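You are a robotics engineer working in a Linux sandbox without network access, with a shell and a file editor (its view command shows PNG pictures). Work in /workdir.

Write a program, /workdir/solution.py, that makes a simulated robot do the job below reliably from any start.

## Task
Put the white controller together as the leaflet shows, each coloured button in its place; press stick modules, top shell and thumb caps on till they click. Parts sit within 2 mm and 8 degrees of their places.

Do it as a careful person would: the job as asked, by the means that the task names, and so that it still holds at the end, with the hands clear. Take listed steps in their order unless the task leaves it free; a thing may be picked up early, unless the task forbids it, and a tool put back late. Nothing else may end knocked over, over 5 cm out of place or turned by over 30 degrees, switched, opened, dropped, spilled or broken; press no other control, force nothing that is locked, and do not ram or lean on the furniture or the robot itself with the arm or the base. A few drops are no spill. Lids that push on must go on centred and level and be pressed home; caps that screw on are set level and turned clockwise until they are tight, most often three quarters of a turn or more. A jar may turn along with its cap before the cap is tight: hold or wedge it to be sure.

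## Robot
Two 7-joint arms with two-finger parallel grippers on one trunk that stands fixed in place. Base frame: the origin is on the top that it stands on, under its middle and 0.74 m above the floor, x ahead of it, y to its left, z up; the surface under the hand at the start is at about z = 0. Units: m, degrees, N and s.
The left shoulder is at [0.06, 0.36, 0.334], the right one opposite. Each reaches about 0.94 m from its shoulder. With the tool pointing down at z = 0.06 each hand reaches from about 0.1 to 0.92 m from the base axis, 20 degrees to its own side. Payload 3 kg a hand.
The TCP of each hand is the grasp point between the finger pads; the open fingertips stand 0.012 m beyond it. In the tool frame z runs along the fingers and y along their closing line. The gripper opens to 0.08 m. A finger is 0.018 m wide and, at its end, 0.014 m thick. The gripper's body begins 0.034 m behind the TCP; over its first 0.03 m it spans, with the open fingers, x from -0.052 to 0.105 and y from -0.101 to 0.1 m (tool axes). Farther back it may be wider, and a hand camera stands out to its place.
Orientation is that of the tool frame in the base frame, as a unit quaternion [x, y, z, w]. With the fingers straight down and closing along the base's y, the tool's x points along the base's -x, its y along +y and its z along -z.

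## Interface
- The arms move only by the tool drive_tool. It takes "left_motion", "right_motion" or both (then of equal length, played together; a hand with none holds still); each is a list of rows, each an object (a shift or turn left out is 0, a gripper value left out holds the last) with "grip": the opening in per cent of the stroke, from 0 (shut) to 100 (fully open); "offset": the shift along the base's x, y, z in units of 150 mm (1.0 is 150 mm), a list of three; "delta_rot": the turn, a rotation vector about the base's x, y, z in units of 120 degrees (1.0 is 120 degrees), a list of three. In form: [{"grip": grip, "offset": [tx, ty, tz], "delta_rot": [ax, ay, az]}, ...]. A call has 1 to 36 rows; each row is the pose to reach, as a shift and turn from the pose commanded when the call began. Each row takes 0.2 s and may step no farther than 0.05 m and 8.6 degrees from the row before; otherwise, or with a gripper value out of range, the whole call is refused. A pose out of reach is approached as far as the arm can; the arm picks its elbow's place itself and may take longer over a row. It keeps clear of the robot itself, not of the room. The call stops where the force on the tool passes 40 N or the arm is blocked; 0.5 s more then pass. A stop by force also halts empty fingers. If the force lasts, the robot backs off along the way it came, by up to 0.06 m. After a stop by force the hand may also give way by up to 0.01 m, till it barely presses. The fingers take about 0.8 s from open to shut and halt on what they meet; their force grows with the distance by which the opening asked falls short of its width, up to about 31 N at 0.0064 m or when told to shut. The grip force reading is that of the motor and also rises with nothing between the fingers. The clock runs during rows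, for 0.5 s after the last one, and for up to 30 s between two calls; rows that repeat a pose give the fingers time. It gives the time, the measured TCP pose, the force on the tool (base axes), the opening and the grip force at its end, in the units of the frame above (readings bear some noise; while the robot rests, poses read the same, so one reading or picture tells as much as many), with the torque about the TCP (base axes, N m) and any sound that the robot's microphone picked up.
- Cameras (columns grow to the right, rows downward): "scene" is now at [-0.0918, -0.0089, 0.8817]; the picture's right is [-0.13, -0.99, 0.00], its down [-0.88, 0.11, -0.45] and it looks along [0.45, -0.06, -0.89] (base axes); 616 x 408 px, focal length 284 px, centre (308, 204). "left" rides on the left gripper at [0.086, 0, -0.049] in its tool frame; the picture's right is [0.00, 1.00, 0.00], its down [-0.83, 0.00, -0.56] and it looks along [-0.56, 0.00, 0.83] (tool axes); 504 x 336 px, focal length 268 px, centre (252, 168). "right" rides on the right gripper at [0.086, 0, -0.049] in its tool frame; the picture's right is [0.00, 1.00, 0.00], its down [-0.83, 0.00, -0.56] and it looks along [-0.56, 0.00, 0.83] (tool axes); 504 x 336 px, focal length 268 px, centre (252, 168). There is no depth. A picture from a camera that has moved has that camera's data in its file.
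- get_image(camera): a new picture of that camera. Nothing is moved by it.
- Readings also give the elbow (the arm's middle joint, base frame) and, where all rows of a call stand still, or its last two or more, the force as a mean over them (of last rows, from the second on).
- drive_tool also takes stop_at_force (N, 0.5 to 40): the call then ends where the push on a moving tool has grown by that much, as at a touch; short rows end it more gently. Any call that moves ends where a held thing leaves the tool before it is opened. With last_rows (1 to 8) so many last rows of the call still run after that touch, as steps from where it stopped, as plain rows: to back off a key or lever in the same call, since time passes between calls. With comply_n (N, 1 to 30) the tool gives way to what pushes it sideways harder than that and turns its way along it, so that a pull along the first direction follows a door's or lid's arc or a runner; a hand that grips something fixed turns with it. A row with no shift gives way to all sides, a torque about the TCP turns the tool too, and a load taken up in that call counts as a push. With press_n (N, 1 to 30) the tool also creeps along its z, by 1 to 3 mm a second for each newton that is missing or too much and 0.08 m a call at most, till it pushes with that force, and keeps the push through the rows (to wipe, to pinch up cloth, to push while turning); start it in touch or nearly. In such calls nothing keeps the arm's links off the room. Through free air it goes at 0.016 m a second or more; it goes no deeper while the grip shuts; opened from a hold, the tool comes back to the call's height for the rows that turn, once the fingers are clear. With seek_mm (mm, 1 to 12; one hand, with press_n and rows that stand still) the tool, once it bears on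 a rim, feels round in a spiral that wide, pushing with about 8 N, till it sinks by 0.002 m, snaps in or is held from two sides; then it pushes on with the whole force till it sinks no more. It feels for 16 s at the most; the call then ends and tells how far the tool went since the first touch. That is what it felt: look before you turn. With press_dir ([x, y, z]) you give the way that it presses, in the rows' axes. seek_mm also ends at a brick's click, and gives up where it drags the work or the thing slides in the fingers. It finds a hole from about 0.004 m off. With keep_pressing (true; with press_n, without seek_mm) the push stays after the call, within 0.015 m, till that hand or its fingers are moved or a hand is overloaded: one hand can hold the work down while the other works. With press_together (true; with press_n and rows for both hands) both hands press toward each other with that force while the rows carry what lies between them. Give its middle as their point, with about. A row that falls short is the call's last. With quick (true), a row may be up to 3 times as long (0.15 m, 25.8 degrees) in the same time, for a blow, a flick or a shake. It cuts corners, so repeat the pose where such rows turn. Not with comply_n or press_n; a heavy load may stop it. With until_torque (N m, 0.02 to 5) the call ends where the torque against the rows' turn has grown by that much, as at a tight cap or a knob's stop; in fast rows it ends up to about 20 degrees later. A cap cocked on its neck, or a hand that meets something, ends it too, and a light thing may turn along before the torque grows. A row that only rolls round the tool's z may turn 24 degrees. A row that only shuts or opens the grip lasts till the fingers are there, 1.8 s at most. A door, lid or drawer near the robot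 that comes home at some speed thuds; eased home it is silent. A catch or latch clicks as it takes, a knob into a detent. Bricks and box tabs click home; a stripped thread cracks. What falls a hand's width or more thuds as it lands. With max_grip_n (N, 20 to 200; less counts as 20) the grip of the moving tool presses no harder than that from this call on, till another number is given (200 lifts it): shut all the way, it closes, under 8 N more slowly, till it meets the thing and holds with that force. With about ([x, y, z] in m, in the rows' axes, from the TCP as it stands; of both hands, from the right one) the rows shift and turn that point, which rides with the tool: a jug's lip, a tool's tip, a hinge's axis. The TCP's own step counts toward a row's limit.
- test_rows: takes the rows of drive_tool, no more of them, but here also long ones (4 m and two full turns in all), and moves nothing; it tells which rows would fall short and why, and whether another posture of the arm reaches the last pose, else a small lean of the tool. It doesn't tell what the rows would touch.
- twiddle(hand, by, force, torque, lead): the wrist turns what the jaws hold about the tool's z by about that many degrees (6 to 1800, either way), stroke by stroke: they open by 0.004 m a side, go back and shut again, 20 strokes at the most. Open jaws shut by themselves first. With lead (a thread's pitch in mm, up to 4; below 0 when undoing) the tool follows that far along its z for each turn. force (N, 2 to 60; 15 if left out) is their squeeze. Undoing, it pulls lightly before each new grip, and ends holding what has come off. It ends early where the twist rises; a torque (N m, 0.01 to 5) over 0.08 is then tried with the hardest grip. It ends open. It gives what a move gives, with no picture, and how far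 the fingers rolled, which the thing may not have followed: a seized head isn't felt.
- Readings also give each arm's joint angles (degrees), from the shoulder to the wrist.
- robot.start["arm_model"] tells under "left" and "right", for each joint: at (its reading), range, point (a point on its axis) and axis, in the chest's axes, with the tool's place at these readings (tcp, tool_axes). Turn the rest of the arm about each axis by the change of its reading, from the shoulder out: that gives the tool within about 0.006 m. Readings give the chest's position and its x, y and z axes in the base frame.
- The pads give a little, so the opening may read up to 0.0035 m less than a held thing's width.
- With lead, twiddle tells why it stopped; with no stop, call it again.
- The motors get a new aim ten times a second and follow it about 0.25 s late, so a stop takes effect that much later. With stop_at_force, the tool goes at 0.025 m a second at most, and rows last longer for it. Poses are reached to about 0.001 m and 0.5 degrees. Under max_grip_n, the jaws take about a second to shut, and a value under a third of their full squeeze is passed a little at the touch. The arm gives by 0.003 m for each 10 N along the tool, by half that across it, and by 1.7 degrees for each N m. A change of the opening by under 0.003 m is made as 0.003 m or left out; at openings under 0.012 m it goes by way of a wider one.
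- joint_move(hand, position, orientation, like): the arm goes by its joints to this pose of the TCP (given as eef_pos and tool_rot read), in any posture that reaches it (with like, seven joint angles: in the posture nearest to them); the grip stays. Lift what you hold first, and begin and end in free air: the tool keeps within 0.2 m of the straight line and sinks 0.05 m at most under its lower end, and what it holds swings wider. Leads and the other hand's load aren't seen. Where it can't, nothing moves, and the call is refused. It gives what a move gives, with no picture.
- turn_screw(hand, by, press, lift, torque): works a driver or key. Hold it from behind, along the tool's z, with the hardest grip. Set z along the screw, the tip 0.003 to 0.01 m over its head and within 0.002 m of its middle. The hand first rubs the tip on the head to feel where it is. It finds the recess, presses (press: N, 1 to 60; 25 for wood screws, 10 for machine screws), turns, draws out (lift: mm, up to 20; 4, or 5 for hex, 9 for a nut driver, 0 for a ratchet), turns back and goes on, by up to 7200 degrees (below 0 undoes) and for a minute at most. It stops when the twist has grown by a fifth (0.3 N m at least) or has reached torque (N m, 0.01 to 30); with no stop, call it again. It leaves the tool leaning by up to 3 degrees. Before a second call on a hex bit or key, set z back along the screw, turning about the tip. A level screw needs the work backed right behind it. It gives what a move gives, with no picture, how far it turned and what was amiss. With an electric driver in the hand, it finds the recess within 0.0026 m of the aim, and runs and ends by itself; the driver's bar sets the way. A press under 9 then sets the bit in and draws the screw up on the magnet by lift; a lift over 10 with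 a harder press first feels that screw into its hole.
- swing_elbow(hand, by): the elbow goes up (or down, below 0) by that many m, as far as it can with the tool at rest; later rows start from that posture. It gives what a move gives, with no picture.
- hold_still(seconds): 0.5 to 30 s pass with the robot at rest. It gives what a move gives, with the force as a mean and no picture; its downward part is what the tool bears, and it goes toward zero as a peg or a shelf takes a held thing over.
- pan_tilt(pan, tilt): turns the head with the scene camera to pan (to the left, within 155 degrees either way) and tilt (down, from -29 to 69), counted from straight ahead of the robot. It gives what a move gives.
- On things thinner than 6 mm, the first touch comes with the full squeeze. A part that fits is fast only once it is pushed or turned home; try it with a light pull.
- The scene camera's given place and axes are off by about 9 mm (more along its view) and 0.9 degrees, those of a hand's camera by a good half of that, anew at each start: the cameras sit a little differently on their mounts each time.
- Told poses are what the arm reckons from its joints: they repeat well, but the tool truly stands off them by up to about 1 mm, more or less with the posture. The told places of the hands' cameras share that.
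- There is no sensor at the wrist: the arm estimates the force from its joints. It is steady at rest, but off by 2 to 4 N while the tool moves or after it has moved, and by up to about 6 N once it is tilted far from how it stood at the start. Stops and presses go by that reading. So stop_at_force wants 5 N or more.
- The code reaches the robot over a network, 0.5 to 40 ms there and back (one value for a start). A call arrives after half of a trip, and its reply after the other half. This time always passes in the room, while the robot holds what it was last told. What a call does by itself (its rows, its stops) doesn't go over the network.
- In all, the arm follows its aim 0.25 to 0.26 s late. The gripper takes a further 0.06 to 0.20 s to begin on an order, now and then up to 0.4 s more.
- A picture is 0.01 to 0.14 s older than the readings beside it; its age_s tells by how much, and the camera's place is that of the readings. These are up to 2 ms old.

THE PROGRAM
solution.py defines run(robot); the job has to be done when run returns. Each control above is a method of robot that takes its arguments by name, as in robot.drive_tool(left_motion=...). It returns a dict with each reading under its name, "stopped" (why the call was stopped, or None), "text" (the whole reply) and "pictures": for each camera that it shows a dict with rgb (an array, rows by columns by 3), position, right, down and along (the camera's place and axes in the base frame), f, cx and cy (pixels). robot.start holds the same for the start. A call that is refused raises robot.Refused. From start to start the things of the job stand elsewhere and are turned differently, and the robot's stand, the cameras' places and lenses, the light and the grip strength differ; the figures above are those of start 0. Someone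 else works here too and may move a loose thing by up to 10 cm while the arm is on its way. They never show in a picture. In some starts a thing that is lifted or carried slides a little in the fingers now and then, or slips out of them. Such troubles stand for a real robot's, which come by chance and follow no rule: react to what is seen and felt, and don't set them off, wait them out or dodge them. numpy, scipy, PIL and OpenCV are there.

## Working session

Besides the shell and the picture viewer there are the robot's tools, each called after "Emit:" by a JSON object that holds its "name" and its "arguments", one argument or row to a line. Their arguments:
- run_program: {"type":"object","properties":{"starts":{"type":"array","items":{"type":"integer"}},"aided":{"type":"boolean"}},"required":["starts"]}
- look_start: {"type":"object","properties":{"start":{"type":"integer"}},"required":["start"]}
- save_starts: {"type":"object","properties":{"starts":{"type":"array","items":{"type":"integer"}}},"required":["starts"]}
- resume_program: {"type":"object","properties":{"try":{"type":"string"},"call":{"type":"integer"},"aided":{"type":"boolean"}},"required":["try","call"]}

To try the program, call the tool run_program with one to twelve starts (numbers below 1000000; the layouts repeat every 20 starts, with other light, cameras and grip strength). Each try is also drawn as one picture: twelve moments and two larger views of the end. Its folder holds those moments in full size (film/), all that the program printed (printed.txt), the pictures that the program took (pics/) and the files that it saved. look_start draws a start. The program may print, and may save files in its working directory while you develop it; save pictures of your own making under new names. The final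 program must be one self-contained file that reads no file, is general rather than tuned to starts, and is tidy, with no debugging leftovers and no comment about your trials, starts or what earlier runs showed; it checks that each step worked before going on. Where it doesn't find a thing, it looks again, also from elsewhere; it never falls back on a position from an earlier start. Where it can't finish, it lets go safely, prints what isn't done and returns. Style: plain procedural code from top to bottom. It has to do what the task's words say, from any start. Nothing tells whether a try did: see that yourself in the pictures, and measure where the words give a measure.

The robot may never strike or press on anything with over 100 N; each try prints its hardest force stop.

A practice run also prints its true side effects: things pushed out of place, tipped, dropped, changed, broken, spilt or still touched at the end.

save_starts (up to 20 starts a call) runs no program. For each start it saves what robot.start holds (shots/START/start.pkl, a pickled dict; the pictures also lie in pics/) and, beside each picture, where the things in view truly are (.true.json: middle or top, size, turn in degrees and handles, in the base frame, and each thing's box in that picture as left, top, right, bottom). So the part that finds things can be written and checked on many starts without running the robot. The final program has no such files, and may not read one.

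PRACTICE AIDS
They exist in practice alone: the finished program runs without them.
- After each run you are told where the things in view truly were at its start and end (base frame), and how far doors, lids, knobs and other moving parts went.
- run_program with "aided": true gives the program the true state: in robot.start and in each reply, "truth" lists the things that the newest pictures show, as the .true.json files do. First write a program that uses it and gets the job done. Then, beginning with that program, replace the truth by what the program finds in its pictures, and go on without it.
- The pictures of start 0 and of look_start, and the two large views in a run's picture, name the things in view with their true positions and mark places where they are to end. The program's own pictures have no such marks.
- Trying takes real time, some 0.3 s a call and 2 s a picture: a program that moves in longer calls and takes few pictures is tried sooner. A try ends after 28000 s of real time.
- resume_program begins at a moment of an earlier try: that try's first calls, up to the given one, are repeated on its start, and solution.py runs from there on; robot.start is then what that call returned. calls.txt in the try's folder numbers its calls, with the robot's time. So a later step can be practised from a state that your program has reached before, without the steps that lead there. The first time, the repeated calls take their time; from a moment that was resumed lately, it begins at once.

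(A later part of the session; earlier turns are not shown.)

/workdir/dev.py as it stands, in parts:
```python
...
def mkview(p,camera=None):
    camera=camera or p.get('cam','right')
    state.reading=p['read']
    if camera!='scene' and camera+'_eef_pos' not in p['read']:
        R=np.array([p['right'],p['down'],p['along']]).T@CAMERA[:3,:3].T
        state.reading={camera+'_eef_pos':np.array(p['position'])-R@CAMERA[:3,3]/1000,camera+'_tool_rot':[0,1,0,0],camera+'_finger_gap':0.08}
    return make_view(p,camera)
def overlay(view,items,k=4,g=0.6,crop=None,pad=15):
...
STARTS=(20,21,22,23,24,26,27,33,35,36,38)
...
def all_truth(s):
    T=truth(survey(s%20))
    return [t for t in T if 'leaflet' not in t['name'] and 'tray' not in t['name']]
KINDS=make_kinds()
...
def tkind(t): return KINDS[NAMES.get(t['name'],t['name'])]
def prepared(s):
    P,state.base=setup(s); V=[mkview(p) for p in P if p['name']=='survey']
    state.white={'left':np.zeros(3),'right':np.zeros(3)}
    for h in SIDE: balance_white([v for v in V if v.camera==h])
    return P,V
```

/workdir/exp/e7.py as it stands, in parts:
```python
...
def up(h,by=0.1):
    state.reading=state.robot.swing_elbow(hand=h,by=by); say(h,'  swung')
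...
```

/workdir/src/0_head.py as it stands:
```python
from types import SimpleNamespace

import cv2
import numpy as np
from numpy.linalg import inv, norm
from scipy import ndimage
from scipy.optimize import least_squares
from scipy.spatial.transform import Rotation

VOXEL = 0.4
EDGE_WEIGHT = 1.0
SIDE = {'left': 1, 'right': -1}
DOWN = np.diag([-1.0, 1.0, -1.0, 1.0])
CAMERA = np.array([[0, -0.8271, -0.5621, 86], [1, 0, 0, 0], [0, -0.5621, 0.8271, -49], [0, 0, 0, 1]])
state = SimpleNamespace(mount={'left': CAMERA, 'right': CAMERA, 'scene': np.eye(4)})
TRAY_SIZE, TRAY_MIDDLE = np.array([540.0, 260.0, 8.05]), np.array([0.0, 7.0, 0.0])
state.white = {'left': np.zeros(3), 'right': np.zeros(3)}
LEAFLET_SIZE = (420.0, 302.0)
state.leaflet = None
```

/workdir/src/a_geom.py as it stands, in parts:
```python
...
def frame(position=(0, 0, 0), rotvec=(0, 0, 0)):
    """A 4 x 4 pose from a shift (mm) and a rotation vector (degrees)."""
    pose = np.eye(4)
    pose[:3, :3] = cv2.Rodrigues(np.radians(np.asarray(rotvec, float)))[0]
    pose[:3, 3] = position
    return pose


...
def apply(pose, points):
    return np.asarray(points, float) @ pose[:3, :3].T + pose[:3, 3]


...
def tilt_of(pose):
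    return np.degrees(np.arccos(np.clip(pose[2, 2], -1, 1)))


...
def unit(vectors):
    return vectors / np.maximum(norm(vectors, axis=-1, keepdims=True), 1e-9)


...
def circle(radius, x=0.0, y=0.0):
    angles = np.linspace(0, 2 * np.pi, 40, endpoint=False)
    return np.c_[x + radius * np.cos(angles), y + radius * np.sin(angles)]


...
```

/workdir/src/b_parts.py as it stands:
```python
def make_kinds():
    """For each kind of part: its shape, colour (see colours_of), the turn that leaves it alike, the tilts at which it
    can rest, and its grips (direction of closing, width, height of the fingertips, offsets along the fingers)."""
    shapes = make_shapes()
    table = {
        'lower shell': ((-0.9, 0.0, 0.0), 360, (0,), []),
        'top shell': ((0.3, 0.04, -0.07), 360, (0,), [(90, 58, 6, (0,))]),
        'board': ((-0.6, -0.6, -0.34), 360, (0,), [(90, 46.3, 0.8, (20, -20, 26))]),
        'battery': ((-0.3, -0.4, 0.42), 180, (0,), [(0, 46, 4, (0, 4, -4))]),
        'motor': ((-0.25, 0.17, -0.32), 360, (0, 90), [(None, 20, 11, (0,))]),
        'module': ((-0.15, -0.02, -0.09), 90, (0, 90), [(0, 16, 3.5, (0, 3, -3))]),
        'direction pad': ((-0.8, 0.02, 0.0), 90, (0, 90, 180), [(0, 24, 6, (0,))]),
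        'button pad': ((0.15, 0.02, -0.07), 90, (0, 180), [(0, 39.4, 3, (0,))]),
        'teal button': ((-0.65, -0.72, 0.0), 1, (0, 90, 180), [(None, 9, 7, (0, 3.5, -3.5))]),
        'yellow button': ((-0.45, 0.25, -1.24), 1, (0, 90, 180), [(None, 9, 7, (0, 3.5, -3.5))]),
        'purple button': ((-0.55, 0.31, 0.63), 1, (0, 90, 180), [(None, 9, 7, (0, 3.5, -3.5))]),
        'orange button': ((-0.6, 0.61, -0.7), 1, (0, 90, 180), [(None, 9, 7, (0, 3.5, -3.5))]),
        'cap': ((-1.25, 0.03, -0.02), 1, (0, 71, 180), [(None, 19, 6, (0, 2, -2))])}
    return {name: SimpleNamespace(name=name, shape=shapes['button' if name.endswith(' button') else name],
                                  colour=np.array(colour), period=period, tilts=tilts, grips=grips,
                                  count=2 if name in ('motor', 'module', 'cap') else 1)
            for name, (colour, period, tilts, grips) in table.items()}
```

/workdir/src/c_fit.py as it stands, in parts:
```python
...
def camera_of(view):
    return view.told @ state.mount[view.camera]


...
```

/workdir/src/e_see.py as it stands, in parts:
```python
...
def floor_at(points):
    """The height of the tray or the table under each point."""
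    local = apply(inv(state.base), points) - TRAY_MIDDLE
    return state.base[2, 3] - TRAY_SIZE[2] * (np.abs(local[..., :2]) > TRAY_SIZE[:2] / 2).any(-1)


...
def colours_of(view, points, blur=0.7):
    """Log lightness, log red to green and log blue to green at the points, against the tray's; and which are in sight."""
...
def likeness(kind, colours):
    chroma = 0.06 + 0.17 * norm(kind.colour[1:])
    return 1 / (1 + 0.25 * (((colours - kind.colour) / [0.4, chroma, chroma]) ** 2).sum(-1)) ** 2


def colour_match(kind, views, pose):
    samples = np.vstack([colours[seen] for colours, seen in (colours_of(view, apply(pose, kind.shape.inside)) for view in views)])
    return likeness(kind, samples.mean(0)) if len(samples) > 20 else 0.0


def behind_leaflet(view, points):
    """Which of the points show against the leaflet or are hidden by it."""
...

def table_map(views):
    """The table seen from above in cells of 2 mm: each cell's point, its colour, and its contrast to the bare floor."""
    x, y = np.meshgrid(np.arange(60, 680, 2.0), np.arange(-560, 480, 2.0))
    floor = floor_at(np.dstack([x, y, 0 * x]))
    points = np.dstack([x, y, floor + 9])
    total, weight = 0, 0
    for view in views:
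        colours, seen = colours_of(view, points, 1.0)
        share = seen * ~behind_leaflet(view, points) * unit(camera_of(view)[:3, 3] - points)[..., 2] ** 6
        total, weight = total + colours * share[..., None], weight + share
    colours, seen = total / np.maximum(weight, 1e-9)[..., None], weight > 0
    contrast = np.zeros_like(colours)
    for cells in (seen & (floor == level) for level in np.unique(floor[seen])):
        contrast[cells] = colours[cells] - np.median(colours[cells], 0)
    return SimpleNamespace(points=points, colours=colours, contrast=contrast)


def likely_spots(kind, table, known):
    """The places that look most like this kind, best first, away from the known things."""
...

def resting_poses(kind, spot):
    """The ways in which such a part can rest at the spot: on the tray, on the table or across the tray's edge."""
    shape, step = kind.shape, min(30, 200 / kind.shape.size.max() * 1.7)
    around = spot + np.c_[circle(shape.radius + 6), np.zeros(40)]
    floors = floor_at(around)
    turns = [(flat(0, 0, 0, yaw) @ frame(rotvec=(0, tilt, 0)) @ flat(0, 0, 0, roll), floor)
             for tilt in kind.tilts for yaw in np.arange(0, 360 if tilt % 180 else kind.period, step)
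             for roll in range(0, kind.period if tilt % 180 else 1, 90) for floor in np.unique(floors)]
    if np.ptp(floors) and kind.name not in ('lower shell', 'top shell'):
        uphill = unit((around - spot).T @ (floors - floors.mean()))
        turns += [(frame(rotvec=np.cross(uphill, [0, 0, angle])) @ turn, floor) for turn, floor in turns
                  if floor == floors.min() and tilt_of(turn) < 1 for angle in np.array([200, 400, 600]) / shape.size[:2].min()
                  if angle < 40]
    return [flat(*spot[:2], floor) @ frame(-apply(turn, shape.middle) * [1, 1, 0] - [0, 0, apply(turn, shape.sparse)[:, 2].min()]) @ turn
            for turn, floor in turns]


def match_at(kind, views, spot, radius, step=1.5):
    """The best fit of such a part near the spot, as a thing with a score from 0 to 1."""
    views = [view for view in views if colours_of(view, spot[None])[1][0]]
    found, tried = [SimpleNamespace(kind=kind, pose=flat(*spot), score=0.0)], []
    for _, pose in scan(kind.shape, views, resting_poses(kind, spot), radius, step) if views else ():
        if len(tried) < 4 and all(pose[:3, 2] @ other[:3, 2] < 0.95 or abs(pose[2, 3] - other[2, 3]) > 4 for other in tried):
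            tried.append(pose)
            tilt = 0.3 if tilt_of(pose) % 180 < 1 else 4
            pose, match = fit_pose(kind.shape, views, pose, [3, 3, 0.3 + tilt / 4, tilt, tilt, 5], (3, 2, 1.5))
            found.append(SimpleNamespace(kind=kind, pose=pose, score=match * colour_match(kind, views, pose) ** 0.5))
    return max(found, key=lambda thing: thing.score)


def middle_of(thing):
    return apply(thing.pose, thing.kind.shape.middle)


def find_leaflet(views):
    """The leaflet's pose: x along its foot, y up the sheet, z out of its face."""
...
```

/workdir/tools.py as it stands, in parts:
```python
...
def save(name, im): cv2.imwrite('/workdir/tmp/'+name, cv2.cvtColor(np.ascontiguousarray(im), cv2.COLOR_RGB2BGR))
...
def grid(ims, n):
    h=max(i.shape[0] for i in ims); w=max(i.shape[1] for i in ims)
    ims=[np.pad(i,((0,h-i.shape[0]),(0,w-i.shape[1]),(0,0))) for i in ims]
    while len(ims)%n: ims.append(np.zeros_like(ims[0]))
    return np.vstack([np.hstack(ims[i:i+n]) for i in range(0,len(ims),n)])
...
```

```bash
cd /workdir && python - <<'E'
s=open('src/e_see.py').read()
a=s.index('def table_map'); b=s.index('def resting_poses')
s=s[:a]+'''def likely_spots(views, known, radius, kind=None):
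    """The places where something of that radius stands out from the floor (in the kind's colour, if one is given),
    best first, away from the known things."""
    x, y = np.meshgrid(np.arange(60, 680, 2.0), np.arange(-560, 480, 2.0))
    floor = floor_at(np.dstack([x, y, 0 * x]))
    points = np.dstack([x, y, floor + 9])
    total, weight = 0, 1e-3
    for view in views:
        colours, seen = colours_of(view, points, 1.0)
        seen &= ~behind_leaflet(view, points)
        coded = np.full(colours.shape, 128, np.uint8)
        for cells in (seen & (floor == level) for level in np.unique(floor[seen])):
            coded[cells] = np.clip((colours[cells] - np.median(colours[cells], 0)) * 80 + 128.5, 0, 255)
        contrast = norm((coded - cv2.medianBlur(coded, int(radius + 8) * 2 + 1).astype(float)) / 80 * [1, 3, 3], axis=2)
        share = seen * unit(camera_of(view)[:3, 3] - points)[..., 2] ** 4
        total = total + share * contrast ** 2 / (contrast ** 2 + 0.3 ** 2) * (likeness(kind, colours) if kind else 1)
        weight = weight + share
    evidence = total / weight
    for thing in known:
        outline = (apply(thing.pose, thing.kind.shape.sparse) - points[0, 0])[:, :2] / 2
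        hull = cv2.convexHull(outline.round().astype(np.int32))
        cv2.polylines(cv2.fillConvexPoly(evidence, hull, 0), [hull], True, 0, 5)
    evidence = cv2.GaussianBlur(evidence, (0, 0), radius / 4)
    while evidence.max() > 0.15:
        spot = points[np.unravel_index(evidence.argmax(), evidence.shape)]
        evidence[norm(points - spot, axis=2) < 1.5 * radius] = 0
        yield spot


'''+s[b:]
s+='''

def overlap(first, second):
    reach = sum(np.sort(thing.kind.shape.size)[1] for thing in (first, second)) / 2
    return norm((middle_of(first) - middle_of(second))[:2]) < 0.65 * reach


def find_parts(views, kinds, known):
    """The parts of these kinds (one entry for each part wanted) that the views show beside the known things."""
    candidates = []
    for kind in (kind for kind in kinds if kind.shape.radius > 40):
        spots = islice(likely_spots(views, known, kind.shape.radius, kind), 2)
        candidates += [match_at(kind, views, spot, 0.4 * kind.shape.radius, 3) for spot in spots]
    small = {kind.name: kind for kind in kinds if kind.shape.radius <= 40}
    large = [thing for thing in candidates if thing.score > 0.45]
    for spot in islice(likely_spots(views, known + large, 9), 40) if small else ():
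        candidates += [match_at(kind, views, spot, 2 + 0.6 * kind.shape.radius) for kind in small.values()
                       if colour_match(kind, views, frame(spot - kind.shape.middle)) > 0.12]
    found = []
    state.candidates = candidates
    for thing in sorted(candidates, key=lambda thing: -thing.score):
        wanted = sum(kind is thing.kind for kind in kinds) > sum(other.kind is thing.kind for other in found)
        if wanted and thing.score > 0.25 and not any(overlap(thing, other) for other in known + found):
            found.append(thing)
    return found
'''
open('src/e_see.py','w').write(s)
s=open('src/0_head.py').read()
s=s.replace("from types","from itertools import islice, permutations\nfrom types")
open('src/0_head.py','w').write(s)
E
cat >> dev.py <<'E'
def judge(found,T):
    out='';used=[]
    for f in found:
        d=[norm(middle_of(f)[:2]-1000*np.array(t['centre'][:2])) if tkind(t) is f.kind else 999 for t in T]; t=T[int(np.argmin(d))]
        if min(d)<7:
            used.append(t); bad=abs(tilt_of(f.pose)-t['tilt'])>8
            if f.score<0.5 or bad: out+=' %s %.2f%s;'%(f.kind.name,f.score,' t%.0f/%d'%(tilt_of(f.pose),t['tilt']) if bad else '')
        else: out+=' FALSE %s %.2f %s;'%(f.kind.name,f.score,middle_of(f).round())
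    for t in T:
        if 'lower' not in t['name'] and not any(t is u for u in used): out+=' MISSED %s %s t%d;'%(t['name'],np.round(1000*np.array(t['centre'])),t['tilt'])
    return out
ALL=[k for k in KINDS.values() for _ in range(k.count) if k.name!='lower shell']
E
cat > t1.py <<'E'
from dev import *
import sys, itertools
for s in map(int,sys.argv[1:]) if sys.argv[1:] else STARTS:
    P,V=prepared(s); t0=time.time()
    state.leaflet,m=find_leaflet([mkview(p) for p in P if p['name']=='leaflet'])
    known=[SimpleNamespace(kind=KINDS['lower shell'],pose=state.base)]
    T=all_truth(s); found=find_parts(V,ALL,known)
    rest=sorted([c for c in state.candidates if not any(overlap(c,f) for f in found)],key=lambda c:-c.score)[:3]
    print(s,'%.0f s'%(time.time()-t0),len(state.candidates),judge(found,T),'| spare',[(c.kind.name,round(c.score,2),*middle_of(c)[:2].round().astype(int).tolist()) for c in rest],flush=True)
E
(python t1.py 20 21 22 23 24 26 > tmp/a.txt & python t1.py 27 33 35 36 38 > tmp/b.txt; wait); cat tmp/a.txt tmp/b.txt
```

```text
20 35 s 122  button pad 0.53 t7/16; cap 0.49; teal button 0.45; motor 0.43; yellow button 0.43 t180/0; FALSE module 0.33 [473.  37.  15.]; FALSE module 0.32 [ 291. -139.   15.]; MISSED stick module [ 300. -138.   15.] t90; MISSED stick module [ 323. -181.   15.] t90; | spare [('module', np.float64(0.32), 323, -180), ('button pad', np.float64(0.31), 224, -201), ('module', np.float64(0.25), 472, -243)]
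21 32 s 114  orange button 0.56 t180/0; cap 0.48; motor 0.48; motor 0.44; FALSE button pad 0.27 [ 223. -294.   10.]; FALSE module 0.25 [ 232. -321.   16.]; MISSED button pad [ 277. -406.    3.] t0; MISSED stick module [ 309. -183.   15.] t90; MISSED stick module [ 313. -250.   18.] t0; | spare [('button pad', np.float64(0.23), 111, -339), ('orange button', np.float64(0.21), 478, -12), ('motor', np.float64(0.21), 108, -462)]
22 27 s 112  motor 0.43; FALSE module 0.29 [ 231. -219.   15.]; FALSE module 0.29 [ 231. -191.   15.]; MISSED stick module [ 313. -100.   18.] t0; MISSED stick module [ 313. -150.   18.] t0; | spare [('button pad', np.float64(0.53), 609, -151), ('module', np.float64(0.28), 598, -171), ('button pad', np.float64(0.27), 524, -140)]
23 31 s 114  module 0.36; FALSE module 0.34 [ 233. -192.   17.]; MISSED stick module [ 313. -150.   18.] t0; | spare [('button pad', np.float64(0.33), 220, -208), ('module', np.float64(0.32), 231, -208), ('module', np.float64(0.27), 531, -148)]
24 35 s 120  motor 0.45; FALSE module 0.27 [ 480. -206.    7.]; FALSE module 0.26 [ 234. -191.   16.]; MISSED stick module [319. -76.  15.] t90; MISSED stick module [ 313. -150.   18.] t0; | spare [('button pad', np.float64(0.26), 529, -184), ('button pad', np.float64(0.26), 582, -179), ('module', np.float64(0.25), 235, -179)]
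26 30 s 119  cap 0.47; orange button 0.44 t180/0; motor 0.43; module 0.38; FALSE button pad 0.34 [ 220. -209.    2.]; FALSE module 0.27 [ 234. -192.   16.]; MISSED button pad [ 222. -289.    3.] t0; MISSED stick module [ 294. -164.   15.] t90; | spare [('module', np.float64(0.26), 539, -220), ('motor', np.float64(0.24), 478, 225), ('motor', np.float64(0.23), 112, -461)]
27 35 s 119  direction pad 0.50 t180/30; cap 0.50; yellow button 0.48; teal button 0.48; motor 0.45; motor 0.38 t34/0; FALSE module 0.34 [ 612. -199.    7.]; FALSE module 0.31 [ 231. -190.   15.]; FALSE button pad 0.29 [ 220. -212.    2.]; MISSED button pad [ 399. -208.   10.] t0; MISSED stick module [ 313. -100.   18.] t0; MISSED stick module [ 313. -150.   18.] t0; | spare [('module', np.float64(0.3), 230, -228), ('button pad', np.float64(0.27), 113, -336), ('module', np.float64(0.26), 537, -221)]
33 35 s 123  motor 0.48; button pad 0.46; motor 0.35; FALSE module 0.28 [ 234. -221.   12.]; FALSE module 0.25 [ 229. -192.    7.]; MISSED stick module [289. -93.  15.] t90; MISSED purple button [408. -79.  16.] t0; MISSED stick module [ 302. -151.   15.] t90; | spare [('button pad', np.float64(0.34), 219, -209), ('button pad', np.float64(0.28), 585, -158), ('button pad', np.float64(0.27), 585, -158)]
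35 25 s 118  module 0.46; FALSE button pad 0.43 [ 226. -196.    7.]; FALSE module 0.30 [ 102. -419.    7.]; MISSED button pad [ 236. -208.   10.] t0; MISSED stick module [ 313. -150.   18.] t0; | spare [('button pad', np.float64(0.35), 595, -168), ('button pad', np.float64(0.3), 528, -158), ('module', np.float64(0.27), 590, -176)]
36 29 s 120  teal button 0.64 t180/0; yellow button 0.51 t180/0; button pad 0.48; motor 0.48; cap 0.46; cap 0.46; direction pad 0.43 t82/0; FALSE module 0.36 [488.  87.   7.]; FALSE motor 0.27 [ 608. -147.    9.]; MISSED rumble motor [491.  96.  10.] t90; MISSED stick module [ 313. -100.   18.] t0; MISSED stick module [ 313. -150.   18.] t0; | spare [('button pad', np.float64(0.27), 113, -336), ('button pad', np.float64(0.27), 221, -196), ('button pad', np.float64(0.26), 218, -194)]
38 37 s 120  button pad 0.57 t179/0; module 0.44; MISSED stick module [ 263. -150.   18.] t0; | spare [('button pad', np.float64(0.3), 477, -154), ('button pad', np.float64(0.28), 173, -200), ('button pad', np.float64(0.27), 440, 210)]
```

```bash
cd /workdir && sed -i 's/^    evidence = cv2.GaussianBlur(evidence, (0, 0), radius \/ 4)/&\n    state.evidence = evidence.copy()/' src/e_see.py && cat > t2.py <<'E'
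from dev import *
import sys
ims=[]
for s in map(int,sys.argv[1:]):
    P,V=prepared(s)
    state.leaflet,m=find_leaflet([mkview(p) for p in P if p['name']=='leaflet'])
    sp=list(islice(likely_spots(V,[SimpleNamespace(kind=KINDS['lower shell'],pose=state.base)],9),80))
    e=np.dstack([np.clip(state.evidence*255,0,255).astype(np.uint8)]*3).copy()
    for p in sp: cv2.circle(e,(int((p[0]-60)/2),int((p[1]+560)/2)),1,(255,0,0),-1)
    ims.append(e.transpose(1,0,2)[::-1,::-1]); print(len(sp))
    row=[]
    for t in all_truth(s):
        if 'module' in t['name']:
            c=1000*np.array(t['centre']); k=tkind(t); f=match_at(k,V,c,4); print(f.score,colour_match(k,V,f.pose),colour_match(k,V,frame(c-k.shape.middle)),tilt_of(f.pose),t['tilt'])
            for v in V:
                if colours_of(v,c[None])[1][0]: row.append(overlay(v,[(k.shape,f.pose)],k=3,crop=42))
    ims.append(grid(row,4))
save('o.png',grid(ims,2))
E
python t2.py 22 33
```

```text
80
0.4991922867149766 0.5922251907672488 0.5851818379242306 0.045840648817359005 0
0.500285871987966 0.835733026263903 0.8250651218703874 0.024592960368884607 0
80
0.4681102239899269 0.5546139176835293 0.7138220718448816 91.20078238119198 90
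0.37295944057824537 0.5327207525561473 0.9244522327909283 91.22762570130358 90
```

View /workdir/tmp/o.png

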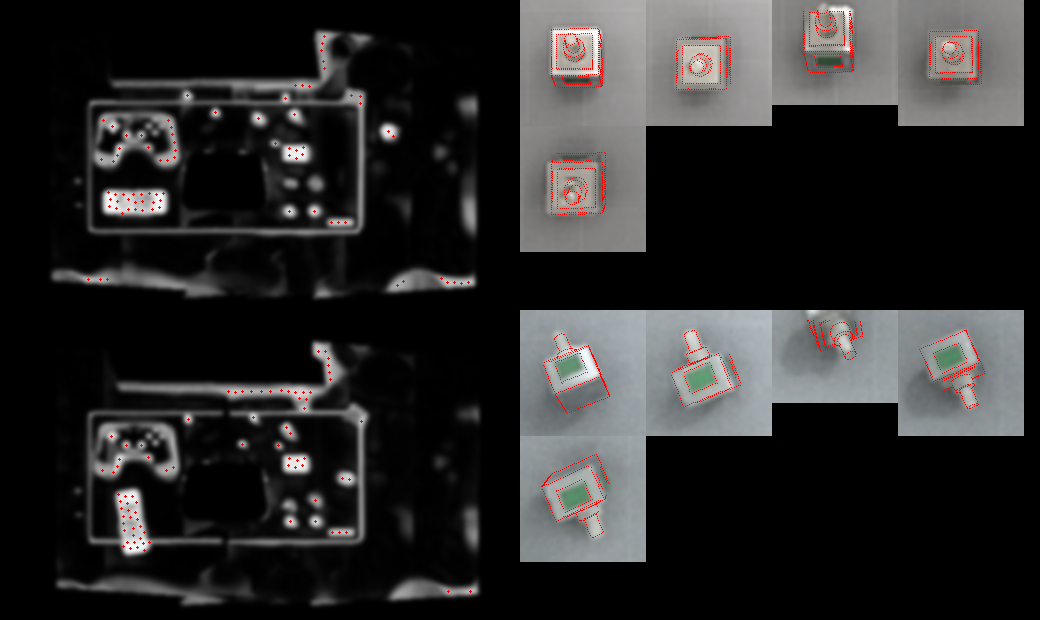

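```bash
cd /workdir && python - <<'E'
s=open('src/e_see.py').read()
a=s.index('def likely_spots'); b=s.index('def resting_poses')
s=s[:a]+'''def contrast_map(views, window):
    """The table from above in cells of 2 mm: each cell's point, and how much it stands out from the floor around."""
    x, y = np.meshgrid(np.arange(60, 680, 2.0), np.arange(-560, 480, 2.0))
    floor = floor_at(np.dstack([x, y, 0 * x]))
    points = np.dstack([x, y, floor + 9])
    total, weight = 0, 1e-3
    for view in views:
        colours, seen = colours_of(view, points, 1.0)
        seen &= ~behind_leaflet(view, points)
        coded = np.full(colours.shape, 128, np.uint8)
        for cells in (seen & (floor == level) for level in np.unique(floor[seen])):
            coded[cells] = np.clip((colours[cells] - np.median(colours[cells], 0)) * 80 + 128.5, 0, 255)
        contrast = norm((coded - cv2.medianBlur(coded, window // 4 * 2 + 1).astype(float)) / 80 * [1, 3, 3], axis=2)
        share = seen * unit(camera_of(view)[:3, 3] - points)[..., 2] ** 4
        total, weight = total + share * contrast ** 2 / (contrast ** 2 + 0.25 ** 2), weight + share
    return points, total / weight


def likely_spots(kind, views, points, contrast, known):
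    """The places where a blob of this kind's size and colour stands out, best first, away from the known things."""
    contrast = contrast.copy()
    for thing in known:
        outline = (apply(thing.pose, thing.kind.shape.sparse) - points[0, 0])[:, :2] / 2
        hull = cv2.convexHull(outline.round().astype(np.int32))
        cv2.polylines(cv2.fillConvexPoly(contrast, hull, 0), [hull], True, 0, 5)
    scale = 1 + np.sqrt(kind.shape.size[0] * kind.shape.size[1]) / 6
    xx, yy, xy = (ndimage.gaussian_filter(contrast, scale, order) * scale ** 2 for order in ((0, 2), (2, 0), (1, 1)))
    blobs = -(xx + yy) / 2 - np.hypot((xx - yy) / 2, xy)
    peaks = (blobs == ndimage.maximum_filter(blobs, int(2 * scale))) & (blobs > 0.02)
    ranks = [blob ** 0.5 * colour_match(kind, views, frame(spot - kind.shape.middle)) for spot, blob in zip(points[peaks], blobs[peaks])]
    return [points[peaks][k] for k in np.argsort(ranks)[::-1] if ranks[k] > 0.02]


'''+s[b:]
a=s.index('def find_parts')
s=s[:a]+'''def find_parts(views, kinds, known):
    """The parts of these kinds (one entry for each part wanted) that the views show beside the known things."""
    found = []
    for large, window in ((True, 240), (False, 70)):
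        group = {kind.name: kind for kind in kinds if (kind.shape.radius > 40) == large}
        points, contrast = contrast_map(views, window) if group else (None, None)
        candidates = [match_at(kind, views, spot, 3 + 0.4 * kind.shape.radius, 3 if large else 1.5) for kind in group.values()
                      for spot in likely_spots(kind, views, points, contrast, known + found)[:2 if large else 3 * kind.count + 2]]
        state.candidates = candidates
        for thing in sorted(candidates, key=lambda thing: -thing.score):
            wanted = sum(kind is thing.kind for kind in kinds) > sum(other.kind is thing.kind for other in found)
            if wanted and thing.score > 0.25 and not any(overlap(thing, other) for other in known + found):
                found.append(thing)
    return found
'''
s=s.replace("score=match * colour_match(kind, views, pose) ** 0.5))","score=match * colour_match(kind, views, pose) ** 0.5 * (0.95 if tilt_of(pose) > 135 else 1)))")
open('src/e_see.py','w').write(s)
s=open('src/b_parts.py').read()
s=s.replace("(-0.15, -0.02, -0.09)","(-0.05, -0.04, -0.09)")
open('src/b_parts.py','w').write(s)
E
sed -i 's/round(c.score,2)/round(float(c.score),2)/' t1.py
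(python t1.py 20 21 22 23 24 26 > tmp/a.txt & python t1.py 27 33 35 36 38 > tmp/b.txt; wait); cat tmp/a.txt tmp/b.txt
```

```text
20 14 s 51  top shell 0.38; button pad 0.53 t7/16; cap 0.48; teal button 0.46; motor 0.43; yellow button 0.41 t180/0; FALSE module 0.39 [ 294. -130.   13.]; module 0.36; MISSED stick module [ 300. -138.   15.] t90; | spare [('yellow button', 0.33, 479, 47), ('orange button', 0.32, 480, 46), ('module', 0.29, 223, 234)]
21 24 s 54  FALSE board 0.38 [272. 119.   7.]; top shell 0.31; orange button 0.54 t180/0; cap 0.48; motor 0.45; module 0.44; module 0.33 t94/0; motor 0.32; MISSED controller board [273. 110.  11.] t0; | spare [('cap', 0.29, 336, -147), ('cap', 0.28, 368, -37), ('button pad', 0.28, 115, 347)]
22 19 s 52  FALSE board 0.46 [272. 220.   6.]; motor 0.43; module 0.43; MISSED controller board [273. 210.  11.] t0; MISSED top shell [398. 210.  16.] t0; | spare [('cap', 0.38, 381, 238), ('direction pad', 0.38, 424, 252), ('button pad', 0.34, 409, 225)]
23 16 s 51  FALSE board 0.45 [293. 230.   8.]; motor 0.50; module 0.41; MISSED controller board [295. 221.  11.] t0; | spare [('cap', 0.34, 341, -45), ('button pad', 0.29, 115, 343), ('direction pad', 0.26, 349, -48)]
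24 18 s 53  module 0.40; module 0.39; FALSE motor 0.32 [506. -18.   7.]; MISSED rumble motor [499. -18.  10.] t90; MISSED top shell [398. 210.  16.] t0; | spare [('cap', 0.35, 378, 239), ('button pad', 0.35, 439, 256), ('direction pad', 0.33, 424, 253)]
26 15 s 54  FALSE board 0.41 [273. 219.  11.]; cap 0.47; orange button 0.44; FALSE module 0.44 [ 288. -157.   15.]; module 0.43; MISSED rumble motor [504. -17.  10.] t90; MISSED controller board [273. 210.  11.] t0; MISSED top shell [398. 210.  16.] t0; MISSED stick module [ 294. -164.   15.] t90; | spare [('direction pad', 0.42, 424, 252), ('cap', 0.33, 425, 256), ('button pad', 0.33, 439, 255)]
27 21 s 52  FALSE board 0.45 [261. 185.   9.]; top shell 0.39; yellow button 0.48; teal button 0.48; motor 0.43; module 0.43; module 0.42; direction pad 0.39 t0/30; motor 0.39 t25/0; MISSED controller board [267. 191.  11.] t0; | spare [('cap', 0.35, 341, -45), ('module', 0.3, 612, -199), ('button pad', 0.29, 117, 355)]
33 17 s 51  top shell 0.34; board 0.32; motor 0.47; module 0.39; MISSED rumble motor [ 503. -123.   10.] t90; | spare [('cap', 0.28, 367, 63), ('module', 0.27, 215, 243), ('module', 0.26, 234, -188)]
35 14 s 53  FALSE board 0.51 [294. 242.   8.]; MISSED controller board [296. 232.  11.] t0; MISSED top shell [397. 210.  16.] t0; | spare [('direction pad', 0.35, 423, 251), ('module', 0.33, 231, -190), ('cap', 0.32, 428, 256)]
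36 18 s 50  board 0.44; top shell 0.30; teal button 0.61 t180/0; motor 0.48; button pad 0.47; cap 0.46; cap 0.46; direction pad 0.42 t83/0; module 0.41 t89/0; module 0.33 t98/0; FALSE motor 0.30 [514.  95.   9.]; MISSED rumble motor [491.  96.  10.] t90; | spare [('module', 0.31, 484, 94), ('cap', 0.29, 340, -44), ('cap', 0.27, 366, -3)]
38 15 s 51  FALSE board 0.42 [230. 221.  10.]; top shell 0.29; module 0.45; module 0.44; MISSED controller board [233. 214.  11.] t0; | spare [('cap', 0.43, 319, 63), ('cap', 0.4, 319, -5), ('button pad', 0.34, 116, 353)]
```

```bash
cd /workdir && cat > t2.py <<'E'
from dev import *
import sys
ims=[]
for s in map(int,sys.argv[1:]):
    P,V=prepared(s)
    state.leaflet,m=find_leaflet([mkview(p) for p in P if p['name']=='leaflet'])
    pts,con=contrast_map(V,70)
    for t in all_truth(s):
        if ('motor' in t['name'] or 'direction' in t['name']) and t['tilt']>20:
            c=1000*np.array(t['centre']); k=tkind(t); f=match_at(k,V,c,4); print(s,f.score,colour_match(k,V,f.pose),colour_match(k,V,frame(c-k.shape.middle)),tilt_of(f.pose),t['tilt'],[(p-c).round()[:2] for p in likely_spots(k,V,pts,con,[])[:8] if norm(p-c)<30])
            i,j=int((c[1]+560)/2),int((c[0]-60)/2)
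            row=[np.dstack([up((con[i-21:i+21,j-21:j+21].T[::-1,::-1]*255).astype(np.uint8),3)]*3)]
            for v in V:
                if colours_of(v,c[None])[1][0]: row.append(overlay(v,[(k.shape,f.pose)],k=3,crop=50))
            ims.append(grid(row,4))
save('o.png',grid(ims,2))
E
python t2.py 24 26 27 33 36
```

```text
24 0.45283184661941517 0.341190276747095 0.2866035326902244 89.60102413942097 90 [array([11.,  0.])]
24 0.5965496107470206 0.8355957112158539 0.8524821188996143 25.62545190627342 25 [array([-1., -4.])]
26 0.4268601920461276 0.34983766992759935 0.30375250669054343 89.47934107329246 90 []
27 0.49601785854333713 0.9820807430605714 0.9851782709720515 25.250762044331218 30 [array([ 2., -1.])]
33 0.35398210541955893 0.27483055760799724 0.2511308466578462 89.20416959804135 90 []
36 0.336043230907509 0.23478279062295837 0.26466918498385317 91.43924336460054 90 [array([25.,  0.])]
```

View /workdir/tmp/o.png

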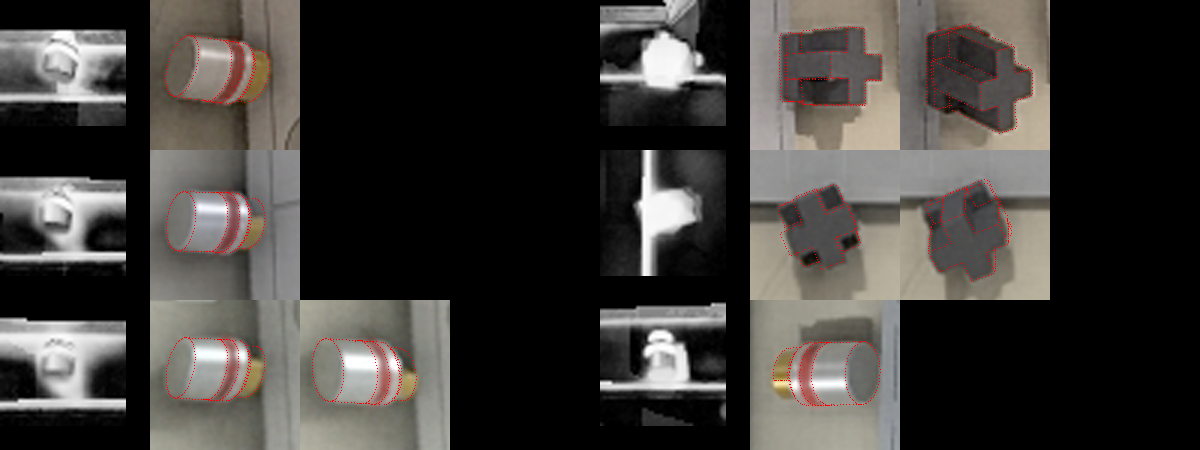

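```bash
cd /workdir && python - <<'E'
s=open('src/e_see.py').read()
a=s.index('def contrast_map'); b=s.index('def resting_poses')
s=s[:a]+'''def table_cells():
    """Points a little above the floor, 2 mm apart, in rows along the tray."""
    u, v = np.meshgrid(np.arange(-480, 560, 2.0), np.arange(-260, 320, 2.0))
    points = apply(state.base, np.dstack([u, v, 0 * u]))
    points[..., 2] = floor_at(points) + 9
    return points


def contrast_map(views, window, kind=None):
    """How much each cell stands out from the floor around it (in the kind's colour, if one is given)."""
    points = table_cells()
    total, weight = 0, 1e-3
    for view in views:
        colours, seen = colours_of(view, points, 1.0)
        seen &= ~behind_leaflet(view, points)
        coded = np.full(colours.shape, 128, np.uint8)
        for cells in (seen & (points[..., 2] == level) for level in np.unique(points[seen, 2])):
            coded[cells] = np.clip((colours[cells] - np.median(colours[cells], 0)) * 80 + 128.5, 0, 255)
        contrast = norm((coded - cv2.medianBlur(coded, window // 4 * 2 + 1).astype(float)) / 80 * [1, 3, 3], axis=2)
        share = seen * unit(camera_of(view)[:3, 3] - points)[..., 2] ** 4
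        total = total + share * contrast ** 2 / (contrast ** 2 + 0.25 ** 2) * (likeness(kind, colours) if kind else 1)
        weight = weight + share
    lines = [cv2.morphologyEx(total / weight, cv2.MORPH_OPEN, np.ones(size)) for size in ((1, window // 2), (window // 2, 1))]
    return total / weight - np.maximum(*lines)


def likely_spots(kind, views, contrast, known):
    """The places where a blob of this kind's size and colour stands out, best first, away from the known things."""
    points, contrast = table_cells(), contrast.copy()
    for thing in known:
        outline = (apply(thing.pose, thing.kind.shape.sparse) - points[0, 0]) @ state.base[:3, :2] / 2
        hull = cv2.convexHull(outline.round().astype(np.int32))
        cv2.polylines(cv2.fillConvexPoly(contrast, hull, 0), [hull], True, 0, 5)
    scale = 1 + np.sqrt(kind.shape.size[0] * kind.shape.size[1]) / 6
    blobs = cv2.GaussianBlur(contrast, (0, 0), scale) - cv2.GaussianBlur(contrast, (0, 0), 2 * scale)
    peaks = (blobs == ndimage.maximum_filter(blobs, int(2 * scale))) & (blobs > 0.025)
    ranks = [blob * colour_match(kind, views, frame(spot - kind.shape.middle)) for spot, blob in zip(points[peaks], blobs[peaks])]
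    return [points[peaks][k] for k in np.argsort(ranks)[::-1] if ranks[k] > 0.004]


'''+s[b:]
a=s.index('def find_parts')
s=s[:a]+'''def find_parts(views, kinds, known):
    """The parts of these kinds (one entry for each part wanted) that the views show beside the known things."""
    found, contrast = [], contrast_map(views, 70)
    for large in (True, False):
        candidates = []
        for kind in {kind.name: kind for kind in kinds if (kind.shape.radius > 40) == large}.values():
            spots = likely_spots(kind, views, contrast_map(views, 400, kind) if large else contrast, known + found)
            candidates += [match_at(kind, views, spot, 5 + 0.4 * kind.shape.radius, 3 if large else 1.5)
                           for spot in spots[:2 if large else 3 * kind.count + 2]]
        state.candidates = candidates
        for thing in sorted(candidates, key=lambda thing: -thing.score):
            wanted = sum(kind is thing.kind for kind in kinds) > sum(other.kind is thing.kind for other in found)
            if wanted and thing.score > 0.25 and not any(overlap(thing, other) for other in known + found):
                found.append(thing)
    return found
'''
open('src/e_see.py','w').write(s)
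s=open('src/b_parts.py').read()
s=s.replace("(-0.25, 0.17, -0.32)","(-0.2, 0.18, -0.22)")
open('src/b_parts.py','w').write(s)
E
(python t1.py 20 21 22 23 24 26 > tmp/a.txt & python t1.py 27 33 35 36 38 > tmp/b.txt; wait); cat tmp/a.txt tmp/b.txt
```

```text
20 17 s 59  teal button 0.49; cap 0.49; yellow button 0.42 t180/0; FALSE module 0.39 [ 294. -130.   13.]; module 0.38; motor 0.30; MISSED stick module [ 300. -138.   15.] t90; | spare [('yellow button', 0.33, 479, 47), ('module', 0.22, 237, -220), ('module', 0.2, 233, -188)]
21 19 s 59  orange button 0.53 t180/0; cap 0.48; module 0.44; module 0.35; motor 0.32; MISSED rumble motor [469. -20.  19.] t0; | spare [('button pad', 0.26, 220, -300), ('module', 0.23, 236, -321), ('module', 0.22, 230, -291)]
22 18 s 59  module 0.49; motor 0.45; motor 0.25; | spare [('cap', 0.32, 367, 60), ('button pad', 0.31, 117, 356), ('module', 0.3, 598, -163)]
23 15 s 59  module 0.41; motor 0.31; | spare [('module', 0.33, 232, -192), ('module', 0.31, 231, -221), ('button pad', 0.29, 231, -198)]
24 17 s 59  module 0.40; FALSE module 0.39 [330. -74.  15.]; motor 0.33; MISSED rumble motor [499. -18.  10.] t90; MISSED stick module [319. -76.  15.] t90; | spare [('module', 0.26, 232, -191), ('button pad', 0.26, 231, -198), ('button pad', 0.25, 577, -179)]
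26 18 s 59  cap 0.47; FALSE module 0.45 [ 288. -157.   13.]; orange button 0.45; motor 0.43; module 0.43; FALSE motor 0.31 [495. -17.  17.]; MISSED rumble motor [504. -17.  10.] t90; MISSED stick module [ 294. -164.   15.] t90; | spare [('module', 0.28, 227, -211), ('button pad', 0.26, 230, -200), ('module', 0.24, 227, -194)]
27 21 s 59  cap 0.50; yellow button 0.49; teal button 0.47; motor 0.43; module 0.43; module 0.41; direction pad 0.39 t0/30; MISSED rumble motor [ 486. -135.   12.] t0; | spare [('module', 0.29, 229, -185), ('button pad', 0.25, 230, -198), ('module', 0.23, 234, -221)]
33 20 s 59  motor 0.46; module 0.38; motor 0.38; | spare [('module', 0.3, 229, -221), ('button pad', 0.28, 224, -196), ('button pad', 0.26, 585, -158)]
35 15 s 59  motor 0.40; | spare [('button pad', 0.33, 594, -168), ('motor', 0.22, 595, -178), ('button pad', 0.22, 107, -332)]
36 19 s 59  teal button 0.61 t180/0; yellow button 0.50; motor 0.47; button pad 0.46; cap 0.46; cap 0.46; module 0.41 t89/0; direction pad 0.41 t82/0; module 0.39; motor 0.37; | spare [('cap', 0.28, 368, -5), ('module', 0.27, 232, -189), ('module', 0.27, 597, -142)]
38 18 s 59  module 0.44; module 0.44; motor 0.38; motor 0.33; | spare [('cap', 0.41, 320, 63), ('cap', 0.4, 319, -5), ('direction pad', 0.33, 315, 67)]
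```

```bash
cd /workdir && python - <<'E'
s=open('src/e_see.py').read()
s=s.replace('''    chroma = 0.06 + 0.17 * norm(kind.colour[1:])
    return 1 / (1 + 0.25 * (((colours - kind.colour) / [0.4, chroma, chroma]) ** 2).sum(-1)) ** 2''','''    misses = [norm((colours - colour) / ([0.4, 0.06, 0.06] + norm(colour[1:]) * np.array([0, 0.17, 0.17])), axis=-1)
              for colour in kind.colours]
    return 1 / (1 + 0.25 * np.min(misses, 0) ** 2) ** 2''')
open('src/e_see.py','w').write(s)
s=open('src/b_parts.py').read()
s=s.replace("(-0.2, 0.18, -0.22)","(-0.25, 0.18, -0.35, -0.1, 0.17, -0.1)").replace("colour=np.array(colour)","colours=np.reshape(colour, (-1, 3))")
open('src/b_parts.py','w').write(s)
E
cat > t2.py <<'E'
from dev import *
import sys
ims=[]
for s,x,y in ((20,300,-138),(24,319,-76),(24,499,-18),(26,504,-17),(21,469,-20),(27,486,-135)):
    P,V=prepared(s)
    state.leaflet,m=find_leaflet([mkview(p) for p in P if p['name']=='leaflet'])
    con=contrast_map(V,70)
    for t in all_truth(s):
        c=1000*np.array(t['centre'])
        if norm(c[:2]-[x,y])<3:
            k=tkind(t); f=match_at(k,V,c,3); sp=likely_spots(k,V,con,[]); near=[(i,p) for i,p in enumerate(sp) if norm(p-c)<30]
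            g=match_at(k,V,near[0][1],5+0.4*k.shape.radius) if near else f
            col=np.vstack([a[b] for a,b in (colours_of(v,apply(f.pose,k.shape.inside)) for v in V)]).mean(0)
            print(s,'%.2f %.2f'%(f.score,g.score),col,'%.2f'%colour_match(k,V,f.pose),'%.0f'%tilt_of(f.pose),t['tilt'],[(i,(p-c).round()[:2]) for i,p in near])
            row=[]
            for v in V:
                if colours_of(v,c[None])[1][0]: row+=[overlay(v,[(k.shape,q.pose)],k=3,crop=44) for q in (f,g)]
            ims.append(grid(row[:4],4))
save('o.png',grid(ims,2))
E
python t2.py
```

```text
20 0.34 0.39 [-0.19 -0.11 -0.16] 0.48 87 90 [(2, array([-4.,  3.]))]
24 0.39 0.39 [-0.02 -0.13 -0.14] 0.50 91 90 [(0, array([ 5., -4.]))]
24 0.72 0.67 [-0.1   0.13 -0.13] 0.87 90 90 [(19, array([-11.,  -9.]))]
26 0.73 0.37 [-0.08  0.15 -0.13] 0.95 89 90 [(7, array([-15.,  -7.]))]
21 0.37 0.36 [-0.23  0.13 -0.21] 0.57 0 0 [(7, array([-9., -8.]))]
27 0.42 0.41 [-0.27  0.2  -0.49] 0.58 0 0 [(0, array([ 2., -1.]))]
```

View /workdir/tmp/o.png

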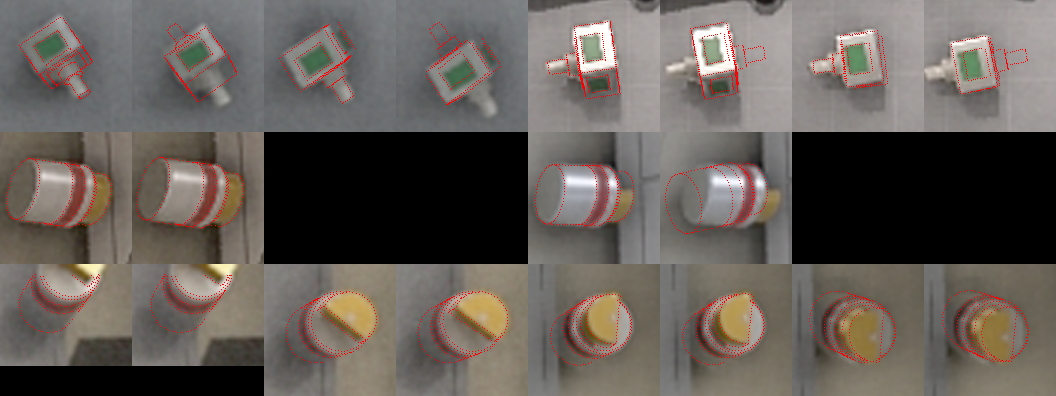

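```bash
cd /workdir && python - <<'E'
s=open('src/e_see.py').read()
a=s.index('def find_parts')
s=s[:a]+'''def find_parts(views, kinds, known):
    """The parts of these kinds (one entry for each part wanted) that the views show beside the known things."""
    candidates, contrast = [], contrast_map(views, 70)
    for kind in sorted({kind.name: kind for kind in kinds}.values(), key=lambda kind: -kind.shape.radius):
        large, sure = kind.shape.radius > 40, [thing for thing in candidates if thing.score > 0.55]
        for spot in likely_spots(kind, views, contrast_map(views, 400, kind) if large else contrast, known + sure)[:2 if large else 24]:
            thing = match_at(kind, views, spot, *((40, 3) if large else (min(5 + 0.9 * kind.shape.radius, 20), 1.5)))
            candidates.append(thing)
            if thing.score > 0.55 and not any(overlap(thing, other) for other in sure):
                sure.append(thing)
            if sum(other.kind is kind for other in sure) >= kinds.count(kind):
                break
    found = []
    state.candidates = candidates
    for thing in sorted(candidates, key=lambda thing: -thing.score):
        wanted = sum(other.kind is thing.kind for other in found) < kinds.count(thing.kind)
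        if wanted and thing.score > 0.25 and not any(overlap(thing, other) for other in known + found):
            found.append(thing)
    return found
'''
open('src/e_see.py','w').write(s)
s=open('src/b_parts.py').read()
s=s.replace("(-0.05, -0.04, -0.09)","(-0.05, 0.01, -0.08, -0.1, -0.12, -0.15)").replace("(-0.25, 0.18, -0.35, -0.1, 0.17, -0.1)","(-0.25, 0.2, -0.45, -0.2, 0.15, -0.25, -0.1, 0.15, -0.1)")
open('src/b_parts.py','w').write(s)
E
(python t1.py 20 21 22 23 24 26 > tmp/a.txt & python t1.py 27 33 35 36 38 > tmp/b.txt; wait); cat tmp/a.txt tmp/b.txt
```

```text
20 36 s 138  teal button 0.49; FALSE module 0.49 [ 294. -130.   13.]; cap 0.49; motor 0.42; yellow button 0.42 t180/0; module 0.39; MISSED stick module [ 300. -138.   15.] t90; | spare [('yellow button', 0.32, 480, 47), ('cap', 0.3, 338, -46), ('cap', 0.28, 367, -2)]
21 34 s 101  orange button 0.53 t180/0; module 0.50; cap 0.48; motor 0.47; motor 0.45; module 0.41; | spare [('motor', 0.33, 103, 308), ('cap', 0.32, 342, -141), ('motor', 0.32, 104, -406)]
22 27 s 58  | spare [('cap', 0.33, 362, 61), ('motor', 0.32, 105, -404), ('cap', 0.31, 368, -7)]
23 11 s 15  | spare []
24 26 s 50  module 0.48; | spare [('module', 0.41, 373, -240), ('module', 0.29, 232, -228), ('module', 0.29, 232, -191)]
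26 41 s 146  motor 0.48; cap 0.47; orange button 0.45; FALSE module 0.45 [ 288. -157.   15.]; MISSED stick module [ 294. -164.   15.] t90; | spare [('module', 0.3, 227, -211), ('module', 0.29, 587, -211), ('motor', 0.29, 101, 310)]
27 40 s 140  cap 0.50; yellow button 0.49; module 0.47; teal button 0.47; motor 0.46; direction pad 0.39 t0/30; | spare [('cap', 0.35, 346, -39), ('module', 0.33, 232, -228), ('module', 0.29, 235, -178)]
33 33 s 100  module 0.47; | spare [('module', 0.34, 232, -230), ('cap', 0.34, 337, -47), ('cap', 0.31, 325, 102)]
35 21 s 38  motor 0.46; | spare [('motor', 0.28, 594, -176), ('motor', 0.24, 103, -413), ('module', 0.24, 594, -189)]
36 41 s 146  teal button 0.61 t180/0; yellow button 0.50; module 0.48 t89/0; button pad 0.46; cap 0.46; cap 0.46; module 0.44; motor 0.42; direction pad 0.41 t82/0; | spare [('module', 0.35, 588, -144), ('module', 0.31, 231, -226), ('cap', 0.31, 344, -38)]
38 31 s 61  module 0.47; motor 0.47; | spare [('module', 0.3, 185, -220), ('module', 0.26, 318, 52), ('module', 0.24, 183, 290)]
```

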